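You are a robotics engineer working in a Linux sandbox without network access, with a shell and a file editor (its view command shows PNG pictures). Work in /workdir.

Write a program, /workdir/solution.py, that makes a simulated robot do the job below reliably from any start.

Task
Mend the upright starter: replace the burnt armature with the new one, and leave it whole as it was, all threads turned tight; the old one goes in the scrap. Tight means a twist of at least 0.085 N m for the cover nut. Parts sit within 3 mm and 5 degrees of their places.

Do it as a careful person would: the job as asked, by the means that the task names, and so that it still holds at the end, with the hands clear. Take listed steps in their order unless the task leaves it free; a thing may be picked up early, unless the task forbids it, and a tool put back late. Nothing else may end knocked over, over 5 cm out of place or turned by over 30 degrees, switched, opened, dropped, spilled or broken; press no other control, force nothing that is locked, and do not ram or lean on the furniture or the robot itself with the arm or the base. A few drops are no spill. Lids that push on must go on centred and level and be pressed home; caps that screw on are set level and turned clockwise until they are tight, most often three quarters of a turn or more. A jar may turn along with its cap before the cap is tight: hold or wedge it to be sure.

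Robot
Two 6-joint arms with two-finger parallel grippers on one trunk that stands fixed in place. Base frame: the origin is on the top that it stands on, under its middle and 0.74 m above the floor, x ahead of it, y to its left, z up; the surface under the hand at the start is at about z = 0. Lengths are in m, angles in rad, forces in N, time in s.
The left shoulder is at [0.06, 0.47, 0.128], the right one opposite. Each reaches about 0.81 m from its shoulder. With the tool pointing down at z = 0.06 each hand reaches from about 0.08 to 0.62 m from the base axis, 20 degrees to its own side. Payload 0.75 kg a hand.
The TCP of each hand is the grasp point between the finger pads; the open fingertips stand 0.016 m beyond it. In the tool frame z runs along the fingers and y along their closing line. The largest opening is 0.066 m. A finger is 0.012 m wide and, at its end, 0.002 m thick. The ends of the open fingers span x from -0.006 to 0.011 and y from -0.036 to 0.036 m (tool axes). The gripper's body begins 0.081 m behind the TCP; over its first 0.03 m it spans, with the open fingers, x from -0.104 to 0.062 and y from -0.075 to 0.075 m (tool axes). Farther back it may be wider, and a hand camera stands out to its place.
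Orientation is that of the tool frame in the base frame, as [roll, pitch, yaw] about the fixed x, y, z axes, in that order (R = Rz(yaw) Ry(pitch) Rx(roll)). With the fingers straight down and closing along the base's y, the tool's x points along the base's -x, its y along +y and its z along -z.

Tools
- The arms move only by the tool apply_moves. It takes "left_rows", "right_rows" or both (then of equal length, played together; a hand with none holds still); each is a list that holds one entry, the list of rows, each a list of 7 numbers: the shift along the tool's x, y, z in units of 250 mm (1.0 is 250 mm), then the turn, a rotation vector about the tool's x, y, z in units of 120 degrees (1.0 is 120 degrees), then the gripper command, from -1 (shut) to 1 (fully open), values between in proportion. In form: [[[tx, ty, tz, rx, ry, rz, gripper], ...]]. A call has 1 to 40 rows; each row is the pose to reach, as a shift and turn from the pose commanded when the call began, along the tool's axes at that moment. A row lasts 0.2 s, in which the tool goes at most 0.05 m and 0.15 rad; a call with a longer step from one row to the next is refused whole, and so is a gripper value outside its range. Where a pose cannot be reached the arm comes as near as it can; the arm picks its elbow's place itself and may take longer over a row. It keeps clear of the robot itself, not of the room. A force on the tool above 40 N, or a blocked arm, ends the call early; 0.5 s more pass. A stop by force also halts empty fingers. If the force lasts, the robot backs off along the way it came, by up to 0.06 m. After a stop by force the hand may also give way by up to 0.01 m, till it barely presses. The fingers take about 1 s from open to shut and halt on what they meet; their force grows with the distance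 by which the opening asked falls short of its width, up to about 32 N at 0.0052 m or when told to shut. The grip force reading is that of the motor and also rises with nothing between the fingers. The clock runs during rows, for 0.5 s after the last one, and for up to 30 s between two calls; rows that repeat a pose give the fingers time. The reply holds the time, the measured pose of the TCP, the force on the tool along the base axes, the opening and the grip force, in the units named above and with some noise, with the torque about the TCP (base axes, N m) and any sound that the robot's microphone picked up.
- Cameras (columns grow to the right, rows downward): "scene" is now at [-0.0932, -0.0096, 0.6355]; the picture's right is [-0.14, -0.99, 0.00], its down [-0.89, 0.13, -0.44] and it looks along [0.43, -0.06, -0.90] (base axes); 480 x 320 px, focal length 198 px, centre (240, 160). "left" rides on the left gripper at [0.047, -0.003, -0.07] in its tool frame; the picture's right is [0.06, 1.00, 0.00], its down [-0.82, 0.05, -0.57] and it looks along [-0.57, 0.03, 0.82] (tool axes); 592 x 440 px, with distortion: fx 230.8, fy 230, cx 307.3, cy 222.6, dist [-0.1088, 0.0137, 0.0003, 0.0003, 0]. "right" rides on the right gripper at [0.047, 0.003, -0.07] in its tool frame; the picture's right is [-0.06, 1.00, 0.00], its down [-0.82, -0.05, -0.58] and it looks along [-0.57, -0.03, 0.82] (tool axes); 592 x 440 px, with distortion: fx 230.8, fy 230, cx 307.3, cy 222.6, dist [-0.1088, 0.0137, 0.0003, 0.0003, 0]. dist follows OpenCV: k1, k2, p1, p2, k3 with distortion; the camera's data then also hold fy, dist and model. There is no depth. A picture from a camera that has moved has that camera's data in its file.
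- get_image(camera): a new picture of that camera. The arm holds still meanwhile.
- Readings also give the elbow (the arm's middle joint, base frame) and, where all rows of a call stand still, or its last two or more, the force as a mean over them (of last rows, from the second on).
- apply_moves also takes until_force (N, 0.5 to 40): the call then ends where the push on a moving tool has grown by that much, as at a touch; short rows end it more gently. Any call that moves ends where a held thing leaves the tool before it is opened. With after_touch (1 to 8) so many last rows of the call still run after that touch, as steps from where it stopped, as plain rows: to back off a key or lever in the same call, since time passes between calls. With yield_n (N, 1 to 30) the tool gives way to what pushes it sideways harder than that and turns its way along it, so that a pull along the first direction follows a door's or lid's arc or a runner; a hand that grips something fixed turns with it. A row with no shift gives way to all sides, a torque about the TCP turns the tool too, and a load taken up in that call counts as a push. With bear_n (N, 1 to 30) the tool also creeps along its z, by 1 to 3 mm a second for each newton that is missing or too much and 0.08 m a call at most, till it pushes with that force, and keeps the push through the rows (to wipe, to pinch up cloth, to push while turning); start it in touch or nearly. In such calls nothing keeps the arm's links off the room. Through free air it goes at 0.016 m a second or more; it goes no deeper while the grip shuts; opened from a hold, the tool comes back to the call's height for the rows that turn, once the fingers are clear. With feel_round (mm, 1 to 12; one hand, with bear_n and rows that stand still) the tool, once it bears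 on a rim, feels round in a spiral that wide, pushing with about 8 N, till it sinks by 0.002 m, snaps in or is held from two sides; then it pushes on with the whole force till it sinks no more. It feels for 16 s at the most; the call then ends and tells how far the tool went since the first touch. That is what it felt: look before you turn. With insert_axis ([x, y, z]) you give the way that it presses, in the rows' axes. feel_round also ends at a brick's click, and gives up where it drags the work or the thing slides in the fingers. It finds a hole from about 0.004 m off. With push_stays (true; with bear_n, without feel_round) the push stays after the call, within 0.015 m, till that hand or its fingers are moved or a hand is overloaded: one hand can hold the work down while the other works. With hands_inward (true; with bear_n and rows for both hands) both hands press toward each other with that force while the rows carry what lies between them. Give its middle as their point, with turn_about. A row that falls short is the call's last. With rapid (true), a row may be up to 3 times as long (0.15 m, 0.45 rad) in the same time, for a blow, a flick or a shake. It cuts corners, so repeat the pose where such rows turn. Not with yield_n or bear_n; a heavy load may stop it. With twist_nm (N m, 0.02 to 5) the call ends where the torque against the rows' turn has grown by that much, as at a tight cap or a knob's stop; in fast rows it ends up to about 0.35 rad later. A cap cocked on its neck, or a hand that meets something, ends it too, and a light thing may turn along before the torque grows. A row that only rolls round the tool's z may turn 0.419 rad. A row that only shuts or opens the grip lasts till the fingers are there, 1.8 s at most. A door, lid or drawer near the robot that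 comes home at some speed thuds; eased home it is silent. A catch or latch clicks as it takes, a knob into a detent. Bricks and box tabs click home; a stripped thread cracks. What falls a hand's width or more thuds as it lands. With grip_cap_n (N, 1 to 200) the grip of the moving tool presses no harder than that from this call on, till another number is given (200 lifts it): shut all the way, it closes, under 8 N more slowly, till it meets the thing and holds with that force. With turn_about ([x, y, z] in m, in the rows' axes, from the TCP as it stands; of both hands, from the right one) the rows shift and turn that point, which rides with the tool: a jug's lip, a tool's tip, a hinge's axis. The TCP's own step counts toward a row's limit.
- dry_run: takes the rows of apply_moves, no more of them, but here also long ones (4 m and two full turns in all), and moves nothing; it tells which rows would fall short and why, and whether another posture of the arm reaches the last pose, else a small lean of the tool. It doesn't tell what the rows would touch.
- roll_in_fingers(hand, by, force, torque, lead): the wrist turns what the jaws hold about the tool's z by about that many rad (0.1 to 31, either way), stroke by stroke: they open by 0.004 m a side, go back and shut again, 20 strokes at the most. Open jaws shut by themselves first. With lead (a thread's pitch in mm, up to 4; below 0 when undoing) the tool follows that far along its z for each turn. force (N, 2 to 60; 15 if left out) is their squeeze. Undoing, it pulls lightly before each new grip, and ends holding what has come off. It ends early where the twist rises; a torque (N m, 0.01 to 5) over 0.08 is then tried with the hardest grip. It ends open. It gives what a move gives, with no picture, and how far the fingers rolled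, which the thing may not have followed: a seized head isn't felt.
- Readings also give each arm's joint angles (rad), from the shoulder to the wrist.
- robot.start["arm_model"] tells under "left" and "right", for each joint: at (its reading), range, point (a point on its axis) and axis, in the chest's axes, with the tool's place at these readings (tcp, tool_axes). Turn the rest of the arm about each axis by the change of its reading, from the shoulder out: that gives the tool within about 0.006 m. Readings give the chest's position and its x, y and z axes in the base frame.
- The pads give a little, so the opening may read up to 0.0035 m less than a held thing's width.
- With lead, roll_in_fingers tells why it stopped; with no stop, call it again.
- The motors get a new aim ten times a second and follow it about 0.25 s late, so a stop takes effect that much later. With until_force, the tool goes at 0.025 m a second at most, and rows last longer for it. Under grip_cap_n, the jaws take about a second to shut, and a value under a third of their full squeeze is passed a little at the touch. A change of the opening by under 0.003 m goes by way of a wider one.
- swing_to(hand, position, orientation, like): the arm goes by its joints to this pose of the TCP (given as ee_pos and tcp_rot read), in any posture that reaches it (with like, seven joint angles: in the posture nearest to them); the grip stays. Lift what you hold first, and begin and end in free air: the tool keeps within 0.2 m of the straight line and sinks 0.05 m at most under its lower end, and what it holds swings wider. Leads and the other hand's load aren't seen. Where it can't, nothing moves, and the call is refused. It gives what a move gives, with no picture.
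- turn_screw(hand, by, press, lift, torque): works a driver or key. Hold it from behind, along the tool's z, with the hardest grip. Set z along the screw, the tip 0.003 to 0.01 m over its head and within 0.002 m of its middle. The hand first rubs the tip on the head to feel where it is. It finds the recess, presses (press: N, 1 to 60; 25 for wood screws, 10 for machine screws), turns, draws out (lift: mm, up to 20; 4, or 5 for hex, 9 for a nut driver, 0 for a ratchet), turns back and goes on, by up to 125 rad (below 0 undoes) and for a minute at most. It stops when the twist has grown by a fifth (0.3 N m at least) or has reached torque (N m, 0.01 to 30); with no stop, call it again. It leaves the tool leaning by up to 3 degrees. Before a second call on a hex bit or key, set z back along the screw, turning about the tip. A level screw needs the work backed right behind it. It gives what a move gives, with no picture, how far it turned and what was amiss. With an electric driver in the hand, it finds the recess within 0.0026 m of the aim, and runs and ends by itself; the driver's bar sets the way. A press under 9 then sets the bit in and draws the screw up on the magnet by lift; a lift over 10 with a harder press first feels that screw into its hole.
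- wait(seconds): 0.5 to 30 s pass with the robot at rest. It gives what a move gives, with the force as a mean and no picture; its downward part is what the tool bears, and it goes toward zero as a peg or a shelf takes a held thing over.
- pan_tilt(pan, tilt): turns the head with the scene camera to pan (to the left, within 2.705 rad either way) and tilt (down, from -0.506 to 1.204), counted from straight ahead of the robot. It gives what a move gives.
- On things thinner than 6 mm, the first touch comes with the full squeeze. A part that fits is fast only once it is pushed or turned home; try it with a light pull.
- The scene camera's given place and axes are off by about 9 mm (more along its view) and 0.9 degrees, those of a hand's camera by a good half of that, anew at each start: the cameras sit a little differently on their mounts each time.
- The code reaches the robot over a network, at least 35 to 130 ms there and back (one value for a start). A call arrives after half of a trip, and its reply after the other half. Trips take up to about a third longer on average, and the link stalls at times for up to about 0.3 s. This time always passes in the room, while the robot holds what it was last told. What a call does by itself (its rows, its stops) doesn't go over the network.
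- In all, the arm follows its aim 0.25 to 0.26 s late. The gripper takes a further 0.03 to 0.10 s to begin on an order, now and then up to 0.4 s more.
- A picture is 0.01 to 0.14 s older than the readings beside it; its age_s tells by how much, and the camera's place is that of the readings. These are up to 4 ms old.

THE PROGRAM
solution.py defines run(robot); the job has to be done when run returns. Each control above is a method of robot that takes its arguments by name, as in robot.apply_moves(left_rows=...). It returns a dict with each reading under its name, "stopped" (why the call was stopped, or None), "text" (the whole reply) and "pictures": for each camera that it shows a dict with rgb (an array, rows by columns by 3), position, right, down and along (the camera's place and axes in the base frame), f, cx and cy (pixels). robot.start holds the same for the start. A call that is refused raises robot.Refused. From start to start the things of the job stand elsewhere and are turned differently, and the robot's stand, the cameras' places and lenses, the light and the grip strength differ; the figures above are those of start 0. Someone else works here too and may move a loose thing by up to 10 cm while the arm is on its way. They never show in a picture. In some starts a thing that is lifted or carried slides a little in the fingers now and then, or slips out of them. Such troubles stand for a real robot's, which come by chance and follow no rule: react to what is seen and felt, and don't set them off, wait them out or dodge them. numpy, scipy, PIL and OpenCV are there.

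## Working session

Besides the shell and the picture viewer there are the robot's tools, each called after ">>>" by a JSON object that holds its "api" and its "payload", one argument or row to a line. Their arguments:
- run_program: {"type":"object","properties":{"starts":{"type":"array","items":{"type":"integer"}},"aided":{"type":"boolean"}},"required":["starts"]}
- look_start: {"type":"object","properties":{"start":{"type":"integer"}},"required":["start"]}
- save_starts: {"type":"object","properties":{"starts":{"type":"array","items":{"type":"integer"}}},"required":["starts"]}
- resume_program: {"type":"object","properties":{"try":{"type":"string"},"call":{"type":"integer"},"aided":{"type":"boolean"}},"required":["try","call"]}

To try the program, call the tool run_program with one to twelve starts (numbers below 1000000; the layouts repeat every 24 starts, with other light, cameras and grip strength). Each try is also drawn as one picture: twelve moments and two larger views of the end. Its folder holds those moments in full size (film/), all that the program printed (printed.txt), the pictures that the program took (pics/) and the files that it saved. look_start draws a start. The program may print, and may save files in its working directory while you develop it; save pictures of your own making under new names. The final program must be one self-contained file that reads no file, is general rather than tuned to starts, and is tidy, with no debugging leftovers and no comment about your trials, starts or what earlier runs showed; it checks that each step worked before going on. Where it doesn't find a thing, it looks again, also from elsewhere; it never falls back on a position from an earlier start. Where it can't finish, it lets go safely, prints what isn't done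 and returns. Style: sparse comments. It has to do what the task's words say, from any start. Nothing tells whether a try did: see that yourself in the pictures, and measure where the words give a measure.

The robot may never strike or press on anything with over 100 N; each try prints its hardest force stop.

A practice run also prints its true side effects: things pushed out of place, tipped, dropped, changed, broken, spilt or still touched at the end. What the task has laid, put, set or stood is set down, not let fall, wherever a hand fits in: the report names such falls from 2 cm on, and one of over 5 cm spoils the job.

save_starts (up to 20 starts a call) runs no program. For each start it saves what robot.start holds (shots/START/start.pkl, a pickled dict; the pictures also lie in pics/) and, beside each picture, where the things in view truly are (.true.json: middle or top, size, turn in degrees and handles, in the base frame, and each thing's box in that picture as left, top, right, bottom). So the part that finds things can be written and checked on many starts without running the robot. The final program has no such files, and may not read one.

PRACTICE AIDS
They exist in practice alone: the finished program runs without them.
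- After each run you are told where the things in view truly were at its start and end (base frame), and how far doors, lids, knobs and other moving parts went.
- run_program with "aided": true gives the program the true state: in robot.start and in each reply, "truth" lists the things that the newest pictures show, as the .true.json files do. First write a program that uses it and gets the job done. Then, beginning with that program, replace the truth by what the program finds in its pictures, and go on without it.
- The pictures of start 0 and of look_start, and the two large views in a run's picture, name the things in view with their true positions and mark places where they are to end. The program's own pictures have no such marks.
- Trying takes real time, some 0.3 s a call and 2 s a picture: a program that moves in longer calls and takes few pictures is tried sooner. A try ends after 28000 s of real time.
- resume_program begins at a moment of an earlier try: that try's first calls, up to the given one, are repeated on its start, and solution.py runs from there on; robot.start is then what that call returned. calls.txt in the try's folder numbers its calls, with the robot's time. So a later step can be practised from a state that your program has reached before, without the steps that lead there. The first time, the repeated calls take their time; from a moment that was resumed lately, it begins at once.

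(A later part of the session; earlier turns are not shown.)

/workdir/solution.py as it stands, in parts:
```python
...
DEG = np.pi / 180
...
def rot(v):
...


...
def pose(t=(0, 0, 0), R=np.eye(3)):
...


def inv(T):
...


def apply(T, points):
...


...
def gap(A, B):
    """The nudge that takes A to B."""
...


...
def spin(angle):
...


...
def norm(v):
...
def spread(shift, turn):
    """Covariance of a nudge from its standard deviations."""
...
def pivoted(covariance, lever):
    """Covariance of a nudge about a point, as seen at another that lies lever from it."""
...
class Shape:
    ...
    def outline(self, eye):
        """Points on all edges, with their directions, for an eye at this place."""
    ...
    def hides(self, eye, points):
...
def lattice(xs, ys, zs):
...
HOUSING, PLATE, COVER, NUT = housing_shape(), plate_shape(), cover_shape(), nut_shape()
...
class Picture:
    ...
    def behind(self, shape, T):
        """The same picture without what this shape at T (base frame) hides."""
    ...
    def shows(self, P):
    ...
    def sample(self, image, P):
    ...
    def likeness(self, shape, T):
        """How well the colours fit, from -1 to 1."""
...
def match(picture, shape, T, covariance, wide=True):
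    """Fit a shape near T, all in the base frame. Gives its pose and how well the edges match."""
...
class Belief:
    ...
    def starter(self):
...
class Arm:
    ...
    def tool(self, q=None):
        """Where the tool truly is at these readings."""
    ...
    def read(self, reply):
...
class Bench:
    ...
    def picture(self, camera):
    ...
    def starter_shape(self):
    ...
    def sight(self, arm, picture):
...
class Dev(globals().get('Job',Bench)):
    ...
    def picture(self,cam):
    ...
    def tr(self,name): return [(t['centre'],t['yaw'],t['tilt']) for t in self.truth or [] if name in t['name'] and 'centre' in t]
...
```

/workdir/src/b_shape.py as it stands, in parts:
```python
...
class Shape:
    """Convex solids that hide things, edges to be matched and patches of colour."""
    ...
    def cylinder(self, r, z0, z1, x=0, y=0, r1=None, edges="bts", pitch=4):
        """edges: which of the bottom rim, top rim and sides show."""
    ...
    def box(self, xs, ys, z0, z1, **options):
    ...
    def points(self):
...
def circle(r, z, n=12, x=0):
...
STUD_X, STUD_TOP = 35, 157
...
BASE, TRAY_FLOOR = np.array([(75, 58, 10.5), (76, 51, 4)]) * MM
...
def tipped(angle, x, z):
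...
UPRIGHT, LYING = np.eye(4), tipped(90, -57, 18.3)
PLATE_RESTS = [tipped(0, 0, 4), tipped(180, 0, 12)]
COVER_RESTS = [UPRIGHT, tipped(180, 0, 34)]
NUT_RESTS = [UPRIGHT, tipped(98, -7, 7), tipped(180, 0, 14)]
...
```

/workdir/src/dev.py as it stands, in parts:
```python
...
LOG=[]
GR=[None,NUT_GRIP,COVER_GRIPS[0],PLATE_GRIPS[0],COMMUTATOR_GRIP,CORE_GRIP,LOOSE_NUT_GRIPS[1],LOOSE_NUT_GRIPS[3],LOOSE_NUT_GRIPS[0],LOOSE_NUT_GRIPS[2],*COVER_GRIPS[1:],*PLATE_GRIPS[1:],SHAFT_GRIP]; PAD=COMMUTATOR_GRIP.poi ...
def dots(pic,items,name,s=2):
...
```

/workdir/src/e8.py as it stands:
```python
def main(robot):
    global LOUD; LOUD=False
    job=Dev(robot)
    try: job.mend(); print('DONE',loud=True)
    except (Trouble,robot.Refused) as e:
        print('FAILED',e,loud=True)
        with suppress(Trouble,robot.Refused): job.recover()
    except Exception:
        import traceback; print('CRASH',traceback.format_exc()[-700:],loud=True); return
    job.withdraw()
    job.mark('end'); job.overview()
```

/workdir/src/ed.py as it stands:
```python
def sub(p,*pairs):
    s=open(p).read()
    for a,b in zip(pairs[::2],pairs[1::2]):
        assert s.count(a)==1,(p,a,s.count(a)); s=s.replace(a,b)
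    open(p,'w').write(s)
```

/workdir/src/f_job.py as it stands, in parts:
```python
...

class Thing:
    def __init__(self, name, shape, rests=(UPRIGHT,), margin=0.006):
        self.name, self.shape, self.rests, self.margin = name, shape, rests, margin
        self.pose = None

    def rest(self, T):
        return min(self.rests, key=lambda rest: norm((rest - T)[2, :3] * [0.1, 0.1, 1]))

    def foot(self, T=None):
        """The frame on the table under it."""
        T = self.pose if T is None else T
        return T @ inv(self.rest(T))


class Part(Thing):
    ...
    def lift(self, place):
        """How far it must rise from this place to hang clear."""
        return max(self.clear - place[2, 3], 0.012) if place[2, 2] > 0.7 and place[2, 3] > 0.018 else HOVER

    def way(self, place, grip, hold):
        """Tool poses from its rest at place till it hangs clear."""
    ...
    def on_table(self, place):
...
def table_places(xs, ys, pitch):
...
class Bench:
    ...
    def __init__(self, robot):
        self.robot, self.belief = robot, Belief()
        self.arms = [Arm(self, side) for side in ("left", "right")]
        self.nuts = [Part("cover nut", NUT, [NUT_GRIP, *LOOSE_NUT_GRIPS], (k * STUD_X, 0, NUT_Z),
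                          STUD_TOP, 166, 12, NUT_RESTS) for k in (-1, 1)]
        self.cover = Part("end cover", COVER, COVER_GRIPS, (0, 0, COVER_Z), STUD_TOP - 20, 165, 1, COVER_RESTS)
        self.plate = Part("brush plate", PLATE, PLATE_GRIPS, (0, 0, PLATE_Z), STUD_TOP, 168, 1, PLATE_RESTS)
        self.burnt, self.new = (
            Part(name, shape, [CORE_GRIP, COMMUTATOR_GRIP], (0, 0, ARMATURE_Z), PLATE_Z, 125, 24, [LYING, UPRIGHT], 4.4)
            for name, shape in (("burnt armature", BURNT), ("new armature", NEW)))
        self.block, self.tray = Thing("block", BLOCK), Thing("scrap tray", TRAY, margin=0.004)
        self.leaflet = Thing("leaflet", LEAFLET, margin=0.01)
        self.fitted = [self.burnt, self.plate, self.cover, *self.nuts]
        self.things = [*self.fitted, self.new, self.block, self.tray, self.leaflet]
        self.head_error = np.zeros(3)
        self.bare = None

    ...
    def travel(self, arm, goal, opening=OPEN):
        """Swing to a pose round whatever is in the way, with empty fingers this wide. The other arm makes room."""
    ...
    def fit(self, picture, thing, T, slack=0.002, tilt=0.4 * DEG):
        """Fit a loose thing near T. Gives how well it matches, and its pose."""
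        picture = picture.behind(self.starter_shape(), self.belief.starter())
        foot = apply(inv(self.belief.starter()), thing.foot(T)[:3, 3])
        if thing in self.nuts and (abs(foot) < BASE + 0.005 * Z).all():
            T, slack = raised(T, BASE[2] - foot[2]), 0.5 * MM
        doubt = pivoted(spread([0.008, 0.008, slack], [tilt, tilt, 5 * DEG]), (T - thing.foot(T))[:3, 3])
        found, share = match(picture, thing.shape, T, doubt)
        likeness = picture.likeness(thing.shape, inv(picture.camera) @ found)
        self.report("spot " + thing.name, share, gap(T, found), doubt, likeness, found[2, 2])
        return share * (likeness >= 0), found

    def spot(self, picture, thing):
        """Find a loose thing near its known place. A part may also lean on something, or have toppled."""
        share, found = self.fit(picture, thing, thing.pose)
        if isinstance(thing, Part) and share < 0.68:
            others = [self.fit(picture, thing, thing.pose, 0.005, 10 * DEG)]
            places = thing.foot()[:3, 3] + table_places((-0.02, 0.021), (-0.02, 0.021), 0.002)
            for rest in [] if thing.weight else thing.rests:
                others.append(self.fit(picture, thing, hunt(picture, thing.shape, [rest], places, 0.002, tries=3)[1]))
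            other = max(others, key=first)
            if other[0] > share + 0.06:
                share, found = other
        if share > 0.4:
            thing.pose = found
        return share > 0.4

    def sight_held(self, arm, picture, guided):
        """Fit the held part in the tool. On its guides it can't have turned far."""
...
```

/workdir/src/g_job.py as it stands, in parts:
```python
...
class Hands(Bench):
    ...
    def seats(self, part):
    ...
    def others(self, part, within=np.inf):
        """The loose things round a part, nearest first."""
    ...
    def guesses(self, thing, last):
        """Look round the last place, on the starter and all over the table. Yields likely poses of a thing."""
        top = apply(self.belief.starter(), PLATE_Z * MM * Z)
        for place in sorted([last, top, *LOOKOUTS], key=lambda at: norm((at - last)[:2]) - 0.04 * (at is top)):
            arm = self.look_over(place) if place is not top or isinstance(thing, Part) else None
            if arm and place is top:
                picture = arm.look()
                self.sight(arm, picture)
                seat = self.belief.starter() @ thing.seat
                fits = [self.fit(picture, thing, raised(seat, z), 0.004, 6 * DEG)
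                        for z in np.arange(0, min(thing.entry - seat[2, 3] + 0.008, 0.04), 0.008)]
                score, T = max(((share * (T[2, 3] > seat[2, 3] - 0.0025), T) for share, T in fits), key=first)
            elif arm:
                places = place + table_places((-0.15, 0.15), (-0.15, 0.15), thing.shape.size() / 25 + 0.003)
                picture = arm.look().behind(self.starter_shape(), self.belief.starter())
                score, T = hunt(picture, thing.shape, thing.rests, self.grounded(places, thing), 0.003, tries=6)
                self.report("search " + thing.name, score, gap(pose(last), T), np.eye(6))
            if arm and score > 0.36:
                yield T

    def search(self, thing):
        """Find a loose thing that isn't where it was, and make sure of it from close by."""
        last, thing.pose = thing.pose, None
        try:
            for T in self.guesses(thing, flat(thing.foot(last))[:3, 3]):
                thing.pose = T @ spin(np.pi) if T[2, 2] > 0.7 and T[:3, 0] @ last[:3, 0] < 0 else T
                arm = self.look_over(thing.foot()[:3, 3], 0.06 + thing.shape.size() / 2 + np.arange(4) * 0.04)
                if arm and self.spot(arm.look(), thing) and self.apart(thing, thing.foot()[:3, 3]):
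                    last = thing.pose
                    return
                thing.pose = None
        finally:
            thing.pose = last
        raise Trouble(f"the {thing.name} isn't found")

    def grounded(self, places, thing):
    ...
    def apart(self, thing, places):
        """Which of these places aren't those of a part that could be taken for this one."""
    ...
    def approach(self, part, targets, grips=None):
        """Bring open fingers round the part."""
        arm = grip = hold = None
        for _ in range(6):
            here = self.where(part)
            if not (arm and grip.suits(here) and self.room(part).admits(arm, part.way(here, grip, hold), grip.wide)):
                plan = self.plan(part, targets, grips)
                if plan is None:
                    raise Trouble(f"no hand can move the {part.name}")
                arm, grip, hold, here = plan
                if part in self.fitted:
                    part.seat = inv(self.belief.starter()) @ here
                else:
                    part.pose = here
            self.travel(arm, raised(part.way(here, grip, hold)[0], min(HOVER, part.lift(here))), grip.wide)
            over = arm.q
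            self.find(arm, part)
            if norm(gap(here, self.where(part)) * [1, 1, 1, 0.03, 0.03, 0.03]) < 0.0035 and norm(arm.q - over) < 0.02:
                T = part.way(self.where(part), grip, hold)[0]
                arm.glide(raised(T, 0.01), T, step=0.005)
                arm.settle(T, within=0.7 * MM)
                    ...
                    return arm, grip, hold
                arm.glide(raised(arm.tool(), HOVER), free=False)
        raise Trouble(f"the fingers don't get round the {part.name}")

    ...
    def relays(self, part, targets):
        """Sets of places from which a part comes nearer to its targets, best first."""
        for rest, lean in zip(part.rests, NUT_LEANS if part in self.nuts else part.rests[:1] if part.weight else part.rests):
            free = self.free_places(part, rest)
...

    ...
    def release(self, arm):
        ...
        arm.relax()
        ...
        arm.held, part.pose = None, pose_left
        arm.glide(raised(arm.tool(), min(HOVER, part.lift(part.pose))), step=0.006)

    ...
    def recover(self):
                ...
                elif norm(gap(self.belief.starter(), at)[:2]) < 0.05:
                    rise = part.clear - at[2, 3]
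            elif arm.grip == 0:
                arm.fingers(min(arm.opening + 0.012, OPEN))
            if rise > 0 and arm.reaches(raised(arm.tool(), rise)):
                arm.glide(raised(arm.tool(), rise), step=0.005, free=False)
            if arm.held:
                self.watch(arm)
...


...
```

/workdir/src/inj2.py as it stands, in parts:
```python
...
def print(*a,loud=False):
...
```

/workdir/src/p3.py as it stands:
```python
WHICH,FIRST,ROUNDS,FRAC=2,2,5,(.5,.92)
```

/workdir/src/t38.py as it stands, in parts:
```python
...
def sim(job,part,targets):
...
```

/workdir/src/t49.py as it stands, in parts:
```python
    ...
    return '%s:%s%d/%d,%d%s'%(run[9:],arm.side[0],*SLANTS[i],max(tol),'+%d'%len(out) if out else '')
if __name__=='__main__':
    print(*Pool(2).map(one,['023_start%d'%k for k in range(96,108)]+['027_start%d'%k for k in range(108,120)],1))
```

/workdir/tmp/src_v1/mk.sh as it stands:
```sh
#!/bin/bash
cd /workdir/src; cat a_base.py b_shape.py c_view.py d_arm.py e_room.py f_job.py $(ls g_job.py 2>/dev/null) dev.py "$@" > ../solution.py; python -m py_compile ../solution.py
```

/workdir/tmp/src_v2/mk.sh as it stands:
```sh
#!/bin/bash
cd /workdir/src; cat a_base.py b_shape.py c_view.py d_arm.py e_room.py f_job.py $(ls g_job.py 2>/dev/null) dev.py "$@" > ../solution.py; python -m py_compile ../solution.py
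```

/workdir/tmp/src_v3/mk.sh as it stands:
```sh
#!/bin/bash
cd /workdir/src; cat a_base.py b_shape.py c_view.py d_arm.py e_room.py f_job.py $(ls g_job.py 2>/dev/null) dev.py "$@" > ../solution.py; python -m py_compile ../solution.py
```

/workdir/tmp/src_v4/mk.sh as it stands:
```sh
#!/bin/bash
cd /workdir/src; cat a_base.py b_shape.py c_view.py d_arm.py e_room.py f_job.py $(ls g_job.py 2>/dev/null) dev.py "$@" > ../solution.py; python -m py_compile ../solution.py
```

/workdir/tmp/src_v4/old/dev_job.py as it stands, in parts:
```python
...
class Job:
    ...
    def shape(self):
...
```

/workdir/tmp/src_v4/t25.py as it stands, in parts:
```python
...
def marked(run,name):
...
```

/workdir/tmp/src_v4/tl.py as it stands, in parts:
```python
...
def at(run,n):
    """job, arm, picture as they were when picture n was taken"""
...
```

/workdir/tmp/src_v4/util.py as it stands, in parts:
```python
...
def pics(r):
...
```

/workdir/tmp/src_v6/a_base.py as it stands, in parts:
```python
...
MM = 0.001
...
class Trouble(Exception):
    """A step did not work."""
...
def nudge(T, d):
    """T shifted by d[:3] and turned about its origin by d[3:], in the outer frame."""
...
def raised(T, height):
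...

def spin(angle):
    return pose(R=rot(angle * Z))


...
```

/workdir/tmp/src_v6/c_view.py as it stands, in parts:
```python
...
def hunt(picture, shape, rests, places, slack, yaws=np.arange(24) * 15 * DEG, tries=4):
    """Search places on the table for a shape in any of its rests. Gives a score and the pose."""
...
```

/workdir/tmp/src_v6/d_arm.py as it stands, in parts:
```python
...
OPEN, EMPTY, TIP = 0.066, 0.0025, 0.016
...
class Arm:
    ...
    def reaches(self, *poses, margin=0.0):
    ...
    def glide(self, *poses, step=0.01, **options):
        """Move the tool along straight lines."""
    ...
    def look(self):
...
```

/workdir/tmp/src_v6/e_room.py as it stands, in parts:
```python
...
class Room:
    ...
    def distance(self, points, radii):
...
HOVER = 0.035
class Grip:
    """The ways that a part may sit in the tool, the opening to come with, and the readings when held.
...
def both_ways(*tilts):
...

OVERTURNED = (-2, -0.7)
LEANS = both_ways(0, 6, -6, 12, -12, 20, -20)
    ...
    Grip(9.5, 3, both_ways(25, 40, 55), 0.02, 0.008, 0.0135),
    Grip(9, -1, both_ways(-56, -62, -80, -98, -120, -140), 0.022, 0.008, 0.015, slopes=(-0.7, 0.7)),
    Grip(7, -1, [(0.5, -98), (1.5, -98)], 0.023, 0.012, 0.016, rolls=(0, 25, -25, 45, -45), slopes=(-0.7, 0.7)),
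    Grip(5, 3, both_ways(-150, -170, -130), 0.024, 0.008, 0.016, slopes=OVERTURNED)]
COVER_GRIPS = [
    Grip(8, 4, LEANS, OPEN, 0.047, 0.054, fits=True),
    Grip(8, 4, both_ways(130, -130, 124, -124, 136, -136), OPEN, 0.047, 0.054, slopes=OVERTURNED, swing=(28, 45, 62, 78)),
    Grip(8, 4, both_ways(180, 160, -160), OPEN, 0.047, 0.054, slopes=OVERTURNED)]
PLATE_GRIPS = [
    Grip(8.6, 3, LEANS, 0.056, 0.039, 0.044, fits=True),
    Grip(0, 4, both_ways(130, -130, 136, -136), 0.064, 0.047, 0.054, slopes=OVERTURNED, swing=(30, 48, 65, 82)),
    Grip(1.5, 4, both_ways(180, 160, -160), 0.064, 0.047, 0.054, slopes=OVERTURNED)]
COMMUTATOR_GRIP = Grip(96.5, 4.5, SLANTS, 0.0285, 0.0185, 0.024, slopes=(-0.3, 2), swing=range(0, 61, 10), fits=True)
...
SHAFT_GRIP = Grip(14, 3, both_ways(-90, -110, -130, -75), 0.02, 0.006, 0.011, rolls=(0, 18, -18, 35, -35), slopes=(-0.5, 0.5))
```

View /workdir/tmp/a.png

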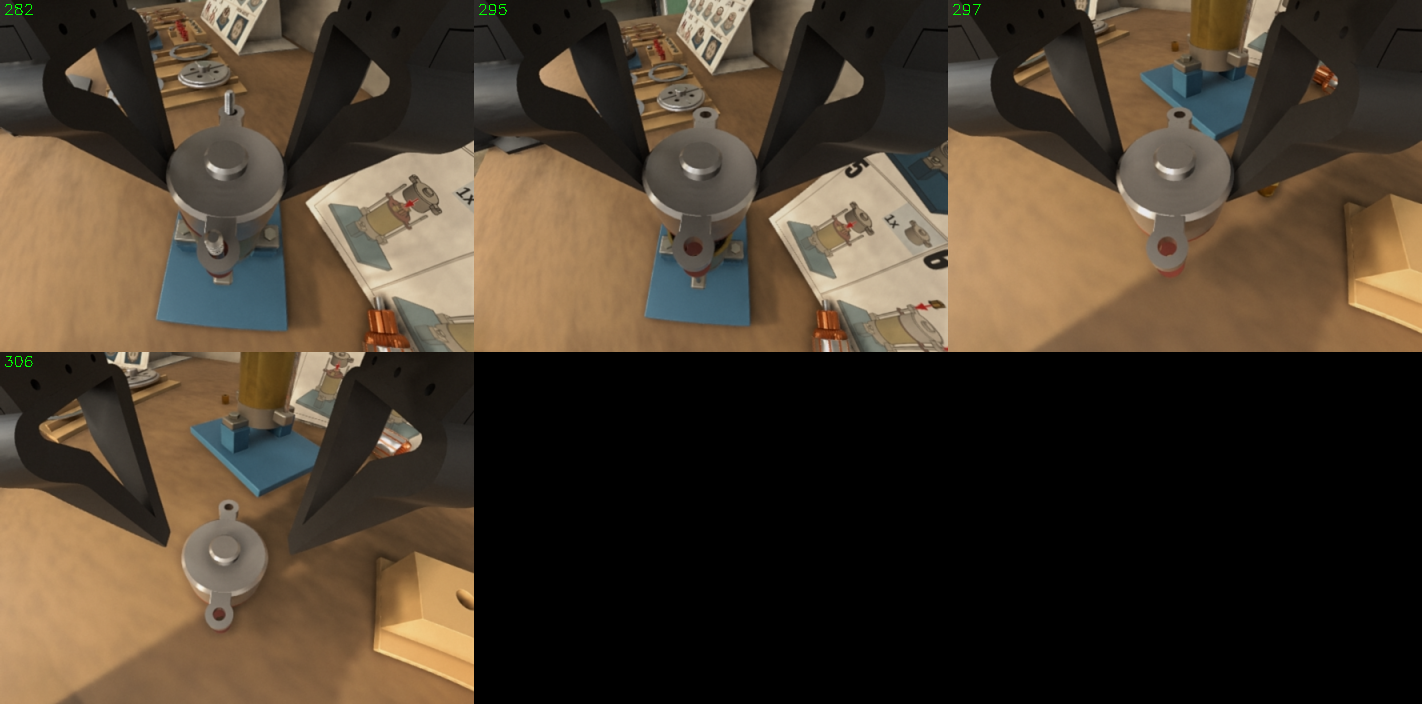

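```bash
cd /workdir/src; cat > t53.py <<'E'
# list every picture with truth where cover/plate is loose & tilted or on its side
from tl import *
from builtins import print
for d in sorted(glob.glob('/workdir/runs/02[0-8]*')):
    run=os.path.basename(d)
    try: P=pics(run)
    except Exception as e: continue
    out={}
    for n,(f,e) in P.items():
        if len(e)<6: continue
        held=[a['held'] for a in e[5]['arms']]
        for t in e[4] or []:
            k=2 if 'end cover' in t['name'] else 1 if 'brush pl' in t['name'] else None
            if k and 'centre' in t and k not in held and 8<t['tilt']<172 and e[2]!='scene': out.setdefault((k,round(t['centre'][2]*200)*5,round(t['tilt']/5)*5),[]).append(n)
    if out: print(run,{k:v[:7] for k,v in out.items()})
E
python t53.py
```

```text
020_start10 {(1, 15, 15): [203, 206, 210, 212, 223, 226, 228]}
028_start48 {(2, 145, 40): [190, 192, 194], (2, 20, 160): [259, 261, 263, 265, 268], (2, 20, 165): [372, 374, 376, 378]}
028_start49 {(2, 25, 90): [343, 345, 348, 351, 353, 355, 357]}
028_start51 {(2, 25, 90): [410, 412, 415, 418, 421, 426, 431]}
028_start52 {(2, 135, 65): [244, 246, 248, 251, 254, 256, 259]}
028_start53 {(2, 25, 15): [309, 311, 314], (2, 25, 90): [445, 447, 449, 451, 453, 455, 457]}
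028_start54 {(2, 130, 40): [526, 528, 531, 537, 543]}
028_start55 {(2, 20, 170): [516, 518, 520, 522, 526, 530]}
```

```bash
cd /workdir/src; cat > t54.py <<'E'
from tl import *
import solution,time; solution.LOUD=False
from builtins import print
from multiprocessing import Pool
def hunt2(picture, shape, rests, places, slack, yaws=np.arange(24) * 15 * DEG, tries=4, tilt=0.5*DEG):
    view, guesses = inv(picture.camera), []
    for rest in rests:
        for yaw in yaws:
            T, score = spin(yaw) @ rest, 0
            for P, colour, weight in shape.patches:
                every = len(P) // 40 + 1
                Q = apply(view, places)[:, None] + apply(T, P[::every]) @ view[:3, :3].T
                score = score + every * weight * picture.sample(picture.colour(colour), Q).sum(1)
            guesses += [(score[i], pose(places[i]) @ T) for i in np.argsort(-score)[:3]]
    guesses.sort(key=first, reverse=True)
    out=[]
    for _ in range(tries):
        if guesses:
            T = guesses[0][1]
            guesses = [g for g in guesses if norm(gap(T, g[1]) * [50, 50, 50, 2, 2, 2]) > 1]
            T, share = match(picture, shape, T, spread([0.006, 0.006, slack], [tilt, tilt, max(tilt,10 * DEG)]))
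            out.append(((share + picture.likeness(shape, view @ T)) / 2, share, T))
    return out
def one(a):
    run,n,mode=a
    job,A,p=at(run,n); job.sight(A,p); S=job.belief.starter(); part=job.cover; tr=[t for t in job.truth if 'end cover' in t['name']][0]; t0=time.time()
    c=np.array([0,0,.017])
    if mode==0:
        q=p.behind(job.starter_shape(),S)
        rests=[pose(R=rot(a*DEG*Y))@spin(r*DEG)@pose(-c) for a in (20,45,70) for r in (0,45,90,135)]
        places=apply(S,lattice(np.arange(-.048,.05,.006),np.arange(-.036,.04,.006),(.13,.142,.154)))
        out=hunt2(q,COVER,rests,places,.008,np.arange(12)*30*DEG,40,14*DEG)
    else:
        out=[]; seat=S@part.seat
        for tilt,off in ((0,0),(35,.018),(65,.038)):
            for d in np.arange(8 if tilt else 1)*45*DEG:
                for yaw in (0,60,120):
                    u=rot(d*Z)@X
                    T=pose(apply(seat,c+.006*Z)+off*u,rot(np.cross(Z,u)*tilt*DEG)@seat[:3,:3])@spin(yaw*DEG)@pose(-c)
                    q=p.behind(job.starter_shape(),S)
                    F,share=match(q,COVER,T,pivoted(spread(.009,16*DEG),-T[:3,:3]@c)); out.append(((share+q.likeness(COVER,inv(q.camera)@F))/2,share,F))
    ok=[norm(apply(T,c)-tr['centre'])<.005 and abs(np.degrees(np.arccos(T[2,2]))-tr['tilt'])<6 for _,_,T in out]
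    good=[o for o,k in zip(out,ok) if k]; bad=[o for o,k in zip(out,ok) if not k]
    return run[4:],n,mode,'hits',len(good),'first',ok.index(True) if good else None,'best good',np.round(max([o[:2] for o in good],default=(0,0)),2),'best bad',np.round(max(o[:2] for o in bad),2),np.round(max(o[1] for o in bad),2),round(time.time()-t0)
if __name__=='__main__':
    for r in Pool(2).map(one,[(r,n,m) for r,n in (('028_start48',190),('028_start52',244),('028_start52',246),('028_start54',526)) for m in (0,1)],1): print(*r)
E
python t54.py
```

```text
start48 190 0 hits 26 first 2 best good [0.71 0.68] best bad [0.59 0.29] 0.39 20
start48 190 1 hits 20 first 0 best good [0.71 0.68] best bad [0.54 0.33] 0.5 25
start52 244 0 hits 2 first 35 best good [0.5  0.55] best bad [0.58 0.35] 0.42 17
start52 244 1 hits 2 first 14 best good [0.65 0.7 ] best bad [0.58 0.24] 0.38 25
start52 246 0 hits 0 first None best good [0 0] best bad [0.52 0.24] 0.41 21
start52 246 1 hits 1 first 50 best good [0.4 0.2] best bad [0.6  0.69] 0.69 29
start54 526 0 hits 20 first 0 best good [0.75 0.66] best bad [0.67 0.39] 0.53 16
start54 526 1 hits 17 first 0 best good [0.75 0.66] best bad [0.65 0.37] 0.53 24
```

```bash
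cd /workdir/src; cat > t55.py <<'E'
from tl import *
import solution,time,re; solution.LOUD=False
from builtins import print
def vis(p,shape,T):
    T=inv(p.camera)@T; eye=inv(T)[:3,3]; Q=shape.outline(eye)[0]; Q=Q[~shape.hides(eye,Q)]; return p.shows(apply(T,Q)).mean()
R={}
for d in sorted(glob.glob('/workdir/runs/027*')):
    run=os.path.basename(d); seen={}
    for m in re.finditer(r'^(\d+) spot ([a-z ]+) (\d\.\d\d)',open(d+'/out.txt').read(),re.M): seen.setdefault((int(m[1]),m[2]),float(m[3]))
    for (n,name),share in seen.items():
        job,A,p=at(run,n); q=p.behind(job.starter_shape(),job.belief.starter())
        c=[t for t in job.things if t.name==name and t.pose is not None]
        if c:
            t=min(c,key=lambda t:norm(t.pose[:3,3]-A.tool()[:3,3])); R.setdefault(name,[]).append((vis(q,t.shape,t.pose),share))
for k,v in R.items(): v=np.array(v); print(k,len(v),'vis',np.percentile(v[:,0],[0,5,25,50]),'share',np.percentile(v[:,1],[0,5,25,50]))
E
python t55.py
```

```text
cover nut 48 vis [0.94 1.   1.   1.  ] share [0.59 0.65 0.72 0.79]
end cover 29 vis [1. 1. 1. 1.] share [0.57 0.58 0.61 0.63]
brush plate 26 vis [1. 1. 1. 1.] share [0.09 0.45 0.49 0.55]
scrap tray 19 vis [0.51 0.53 0.61 0.69] share [0.76 0.77 0.89 0.93]
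burnt armature 12 vis [0.63 0.7  0.77 0.8 ] share [0.51 0.51 0.55 0.58]
new armature 30 vis [0.63 0.63 0.77 0.78] share [0.09 0.47 0.56 0.62]
leaflet 1 vis [0.32 0.32 0.32 0.32] share [0.82 0.82 0.82 0.82]
block 1 vis [0.61 0.61 0.61 0.61] share [0.92 0.92 0.92 0.92]
```

```bash
cd /workdir/src; mkdir -p /workdir/tmp/src_v7 && cp *.py mk.sh /workdir/tmp/src_v7/; cat > /tmp/e.py <<'E'
from ed import sub
sub('a_base.py','''def spin(angle):''','''def backed(T, distance):
    """A tool pose drawn back as nearly upward as open fingers can leave what is between them."""
    up = Z - T[2, 1] * T[:3, 1]
    return pose(distance * up / norm(up)) @ T


def spin(angle):''')
sub('b_shape.py','COVER_RESTS = [UPRIGHT, tipped(180, 0, 34)]','COVER_RESTS = [UPRIGHT, tipped(180, 0, 34), *(tipped(90, -17, 26) @ spin(roll * DEG) for roll in (90, 62, 118))]')
sub('e_room.py','''    Grip(8, 4, both_ways(130, -130, 124, -124, 136, -136), OPEN, 0.047, 0.054, slopes=OVERTURNED, swing=(28, 45, 62, 78)),
    Grip(8, 4, both_ways(180, 160, -160), OPEN, 0.047, 0.054, slopes=OVERTURNED)]''','''    Grip(8, 4, both_ways(130, -130, 124, -124, 136, -136), OPEN, 0.047, 0.054, slopes=OVERTURNED, swing=(28, 45, 62, 78)),
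    Grip(8, 4, both_ways(180, 160, -160), OPEN, 0.047, 0.054, slopes=OVERTURNED, rolls=range(0, 180, 20)),
    Grip(6, 4, both_ways(90, -90, 80, -80, 100, -100), OPEN, 0.047, 0.054, slopes=SIDEWAYS, swing=(28, 45),
         rolls=(90, 78, 102, 0, 20, -20)),
    Grip(8, 4, both_ways(0, 20, -20), OPEN, 0.047, 0.054, rolls=(20, -20, 40, -40)),
    Grip(31.5, 2.5, both_ways(0, 20, -20), 0.032, 0.014, 0.02, rolls=range(0, 180, 30))]''',
'OVERTURNED = (-2, -0.7)','OVERTURNED, SIDEWAYS = (-2, -0.7), (-0.7, 0.7)',
'0.008, 0.015, slopes=(-0.7, 0.7))','0.008, 0.015, slopes=SIDEWAYS)','-45), slopes=(-0.7, 0.7))','-45), slopes=SIDEWAYS)')
sub('f_job.py','''        return max(self.clear - place[2, 3], 0.012) if place[2, 2] > 0.7 and place[2, 3] > 0.018 else HOVER''',
'''        low = apply(place, self.shape.points())[:, 2].min()
        return max(self.clear - low, 0.012) if low > 0.018 else HOVER''',
'STUD_TOP, 168, 1, PLATE_RESTS','STUD_TOP, 164, 1, PLATE_RESTS',
'''[tilt, tilt, 5 * DEG]), (T''','''[tilt, tilt, max(tilt, 5 * DEG)]), (T''',
'''        likeness = picture.likeness(thing.shape, inv(picture.camera) @ found)
''','''        seen = inv(picture.camera) @ found
        likeness = picture.likeness(thing.shape, seen)
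        if isinstance(thing, Part) and thing.on_table(found):
            share *= min(1.25 * (1 - picture.blockers.hides(np.zeros(3), apply(seen, thing.shape.points())).mean()), 1)
''',
'''        """Find a loose thing near its known place. A part may also lean on something, or have toppled."""''',
'''        """Find a loose thing near its known place; a part may also lean or have toppled. Gives how well it matches."""''',
'''            others = [self.fit(picture, thing, thing.pose, 0.005, 10 * DEG)]
            places = thing.foot()[:3, 3] + table_places((-0.02, 0.021), (-0.02, 0.021), 0.002)
            for rest in [] if thing.weight else thing.rests:
                others.append(self.fit(picture, thing, hunt(picture, thing.shape, [rest], places, 0.002, tries=3)[1]))
            other = max(others, key=first)
            if other[0] > share + 0.06:
                share, found = other
        if share > 0.4:
            thing.pose = found
        return share > 0.4
''','''            others = [self.fit(picture, thing, thing.pose, 0.005, 10 * DEG)]
            places = thing.foot()[:3, 3] + table_places((-0.02, 0.021), (-0.02, 0.021), 0.002)
            for rest in [] if thing.weight else thing.rests:
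                others.append(self.fit(picture, thing, hunt(picture, thing.shape, [rest], places, 0.002, tries=3)[1]))
            other = max(others, key=first)
            if other[0] > max(share + 0.06, SURE):
                share, found = other
        if share <= LIKELY:
            return 0.0
        thing.pose = found
        return share
''',
'''class Thing:''','''LIKELY, SURE = 0.4, 0.5


class Thing:''')
sub('g_job.py','''                seat = self.belief.starter() @ thing.seat
                fits = [self.fit(picture, thing, raised(seat, z), 0.004, 6 * DEG)
                        for z in np.arange(0, min(thing.entry - seat[2, 3] + 0.008, 0.04), 0.008)]
                score, T = max(((share * (T[2, 3] > seat[2, 3] - 0.0025), T) for share, T in fits), key=first)
''','''                score, T = self.perched(picture, thing)
''',
'''    def search(self, thing):
        """Find a loose thing that isn't where it was, and make sure of it from close by."""
        last, thing.pose = thing.pose, None
        try:
''','''    def perched(self, picture, part):
        """Look for a part on the starter: over its seat, or tipped off it to some side."""
        seat, centre = self.belief.starter() @ part.seat, pose(part.shape.points().mean(0))
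        fits = [self.fit(picture, part, raised(seat, z), 0.004, 6 * DEG)
                for z in np.arange(0, min(part.entry - seat[2, 3] + 0.008, 0.04), 0.008)]
        if part in (self.cover, self.plate):
            for (tilt, aside), u, turn in product(((35, 0.018), (65, 0.038)), circle(1, 0, 8), (0, 90)):
                T = nudge(seat @ centre, np.r_[aside * u + 0.006 * Z, tilt * DEG * np.cross(Z, u)])
                fits.append(self.fit(picture, part, T @ spin(turn * DEG) @ inv(centre), 0.008, 16 * DEG))
        return max(((share * (T[2, 3] > seat[2, 3] - 0.0025), T) for share, T in fits), key=first)

    def search(self, thing):
        """Find a loose thing that isn't where it was, and make sure of it from close by."""
        last, thing.pose = thing.pose, None
        best = (0.0, last)
        try:
''','''                if arm and self.spot(arm.look(), thing) and self.apart(thing, thing.foot()[:3, 3]):
                    last = thing.pose
                    return
                thing.pose = None
        finally:
            thing.pose = last
        raise Trouble(f"the {thing.name} isn't found")
''','''                share = self.spot(arm.look(), thing) if arm else 0.0
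                if share > best[0] and self.apart(thing, thing.foot()[:3, 3]):
                    best = (share, thing.pose)
                thing.pose = None
                if best[0] > SURE:
                    break
        finally:
            thing.pose = best[1]
        if not best[0]:
            raise Trouble(f"the {thing.name} isn't found")
''',
'self.travel(arm, raised(part.way(here, grip, hold)[0], min(HOVER, part.lift(here))), grip.wide)','self.travel(arm, backed(part.way(here, grip, hold)[0], min(HOVER, part.lift(here))), grip.wide)',
'arm.glide(raised(T, 0.01), T, step=0.005)','arm.glide(backed(T, 0.01), T, step=0.005)',
'arm.glide(raised(arm.tool(), HOVER), free=False)','arm.glide(backed(arm.tool(), HOVER), free=False)',
'arm.glide(raised(arm.tool(), min(HOVER, part.lift(part.pose))), step=0.006)','arm.glide(backed(arm.tool(), min(HOVER, part.lift(part.pose))), step=0.006)',
'''NUT_LEANS if part in self.nuts else part.rests[:1] if part.weight else part.rests):''','''NUT_LEANS if part in self.nuts else part.rests[:1 if part.weight else 2]):''',
'''            if rise > 0 and arm.reaches(raised(arm.tool(), rise)):
                arm.glide(raised(arm.tool(), rise), step=0.005, free=False)
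''','''            away = (raised if arm.held else backed)(arm.tool(), rise)
            if rise > 0 and arm.reaches(away):
                arm.glide(away, step=0.005, free=False)
''',
'''                    rise = part.clear - at[2, 3]''','''                    rise = part.lift(at)''')
sub('dev.py','*COVER_GRIPS[1:],*PLATE_GRIPS[1:],SHAFT_GRIP]','*COVER_GRIPS[1:3],*PLATE_GRIPS[1:],SHAFT_GRIP,*COVER_GRIPS[3:]]')
E
cp /tmp/e.py ./_e.py; python _e.py; rm _e.py; ./mk.sh e8.py; python - <<'E'
from tl import *
from builtins import print
# finger / own shape clearance for every hold of the cover
ears=Shape()
for k in (-1,1):
    ears.cylinder(7,20,28,x=k*STUD_X); ears.box((k*26.5,k*31),(-5.5,5.5),20,28)
tip = np.array([(-2, 0, 16.5), (9, 0, 16.5), (-2, 2.5, 16.5), (9, 2.5, 16.5)]); heel = np.array([(-24, 6, -45), (21, 6, -45), (-24, 25, -45), (21, 26, -45)])
ends=[tip+(heel-tip)*t for t in np.linspace(0,1,40)]
F=np.array([(e[0]+(e[1]-e[0])*a)*(1-b)+(e[2]+(e[3]-e[2])*a)*b for e in ends for a in np.linspace(0,1,9) for b in (0,.5,1)])*MM
for g in COVER_GRIPS:
    out=[]
    for h in g.holds:
        d=1
        for o in (g.most-.002,g.wide):
            f=F+o/2*Y; P=apply(inv(h),np.vstack([f,f*[1,-1,1]]))
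            d=min(d,*((P@N.T-c).max(1).min() for N,c in (ears if g.wide==OPEN else COVER).solids[:(4 if g.wide==OPEN else 2)]))
        out.append(round(d*1e3))
    print(out)
E
```

```text
[21, 21, 21, 21, 21, 21, 21, 21, 21, 21, 21, 21, 21, 21]
[21, 21, 21, 21, 21, 21, 21, 21, 21, 21, 21, 21]
[21, 21, 21, 21, 21, 21, 17, 17, 17, 16, 16, 17, 11, 11, 10, 10, 10, 10, 8, 8, 6, 6, 6, 6, 8, 8, 6, 6, 6, 6, 8, 8, 6, 6, 6, 6, 8, 8, 6, 6, 6, 6, 11, 11, 10, 10, 10, 10, 17, 17, 17, 16, 16, 17]
[6, 4, 4, 6, 4, 2, 2, 4, 8, 6, 6, 8, 4, 2, 2, 4, 2, 0, 0, 2, 7, 4, 4, 7, 4, 2, 2, 4, 2, 0, 0, 2, 7, 4, 4, 7, 22, 22, 22, 22, 21, 21, 21, 21, 21, 21, 21, 21, 11, 11, 11, 11, 11, 11, 11, 11, 11, 10, 10, 11, 11, 11, 11, 11, 11, 11, 11, 11, 11, 10, 10, 11]
[16, 16, 11, 13, 13, 11, 16, 16, 11, 13, 13, 11, 6, 6, 0, 2, 2, 0, 6, 6, 0, 2, 2, 0]
[1, 1, -1, -1, -1, -1, 1, 1, -1, -1, -1, -1, 1, 1, -1, -1, -1, -1, 1, 1, -1, -1, -1, -1, 1, 1, -1, -1, -1, -1, 1, 1, -1, -1, -1, -1]
```

```bash
cd /workdir/src; python - <<'E'
from ed import sub
sub('e_room.py','''both_ways(90, -90, 80, -80, 100, -100), OPEN, 0.047, 0.054, slopes=SIDEWAYS, swing=(28, 45),''','''both_ways(90, -90, 100, -100), OPEN, 0.047, 0.054, slopes=SIDEWAYS, swing=(28, 42, 55),''',
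'both_ways(0, 20, -20), OPEN, 0.047, 0.054, rolls=(20, -20, 40, -40))','both_ways(0, 15, -15), OPEN, 0.047, 0.054, rolls=(18, -18, 36, -36))',
'Grip(31.5, 2.5, both_ways(0, 20, -20), 0.032','Grip(31.5, 2.5, both_ways(0, 8, -8), 0.032')
E
./mk.sh e8.py; cat > t56.py <<'E'
from t38 import *
def one(a):
    run,seed,k=a
    job=marked(run,'install 2'); part=job.cover; rng=np.random.default_rng(seed); p1=job.belief.starter()[:3,3]
    for t in job.others(part): t.margin=0.003
    room=job.room(part); room.things=[(a,b,c,0) for a,b,c,d in room.things]; room.floor=-1
    def ok(T): P=apply(T,part.shape.points()); return room.distance(P,0*P[:,0])
    while 1:
        p=p1+np.r_[rng.normal(0,.11,2),0]; rest=part.rests[k] if k<2 else tipped(90,-17,26)@spin(rng.uniform(58,122)*DEG)
        T=pose(p*[1,1,0])@spin(rng.uniform(0,7))@rest
        f=apply(inv(job.belief.starter()),p)
        if (abs(f[:2])<BASE[:2]-.01).all(): T=raised(T,.0106)
        if p[0]>0.02 and abs(p[1])<.24 and ok(T)>0: break
    if seed%2:
        u=rot(rng.uniform(0,7)*Z)@X
        for i in range(60):
            U=pose(u*MM)@T
            if ok(U)<0 or U[0,3]<.02: break
            T=U
    part.pose=T; t0=time.time(); g=ok(T)*1e3
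    good,out=sim(job,part,job.seats(part))
    return run[4:],k,seed,good,out,T[:3,3].round(3),round(g,1),round(time.time()-t0)
if __name__=='__main__':
    runs=['027_start%d'%k for k in range(108,120)]
    R=Pool(2).map(one,[(r,s+100*i,k) for i,r in enumerate(runs) for s in range(4) for k in (0,1,2)],1)
    for k in range(3):
        Q=[x for x in R if x[1]==k]; print(k,sum(x[3] for x in Q),'/',len(Q),np.bincount([len(x[4]) for x in Q if x[3]]),np.percentile([x[-1] for x in Q],[50,90,100]),np.unique([o[1] for x in Q for o in x[4]],return_counts=True))
    for x in R:
        if not x[3] or len(x[4])>2: print(x)
E
time timeout 570 python t56.py
```

```text
0 43 / 48 [31 12] [ 0.   5.3 21. ] (array([ 2, 16, 17]), array([2, 3, 7]))
1 47 / 48 [ 0 24 23] [12.5 44.6 83. ] (array([10, 11]), array([51, 19]))
2 45 / 48 [ 0 45] [ 1.   1.3 19. ] (array([ 1, 15]), array([ 1, 45]))
('start108', 1, 0, False, [], array([0.22, 0.03, 0.04]), np.float64(0.3), 11)
('start108', 0, 2, False, [], array([0.23, 0.03, 0.01]), np.float64(0.3), 18)
('start110', 0, 200, False, [], array([0.26, 0.  , 0.01]), np.float64(0.3), 18)
('start113', 2, 501, False, [], array([0.23, 0.03, 0.03]), np.float64(0.2), 8)
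('start113', 0, 502, False, [], array([ 0.28, -0.06,  0.01]), np.float64(0.3), 13)
('start114', 0, 601, False, [], array([0.5 , 0.03, 0.  ]), np.float64(0.0), 6)
('start116', 2, 803, False, [], array([ 0.4 , -0.02,  0.03]), np.float64(0.6), 7)
('start118', 2, 1000, False, [(3, 1)], array([0.16, 0.05, 0.04]), np.float64(0.3), 19)
('start119', 0, 1103, False, [], array([0.31, 0.15, 0.01]), np.float64(0.3), 21)
real	8m52.186s
user	16m45.420s
sys	0m2.008s
```

```bash
cd /workdir/src; ./mk.sh p3.py inj2.py
```

```text
(no output)
```

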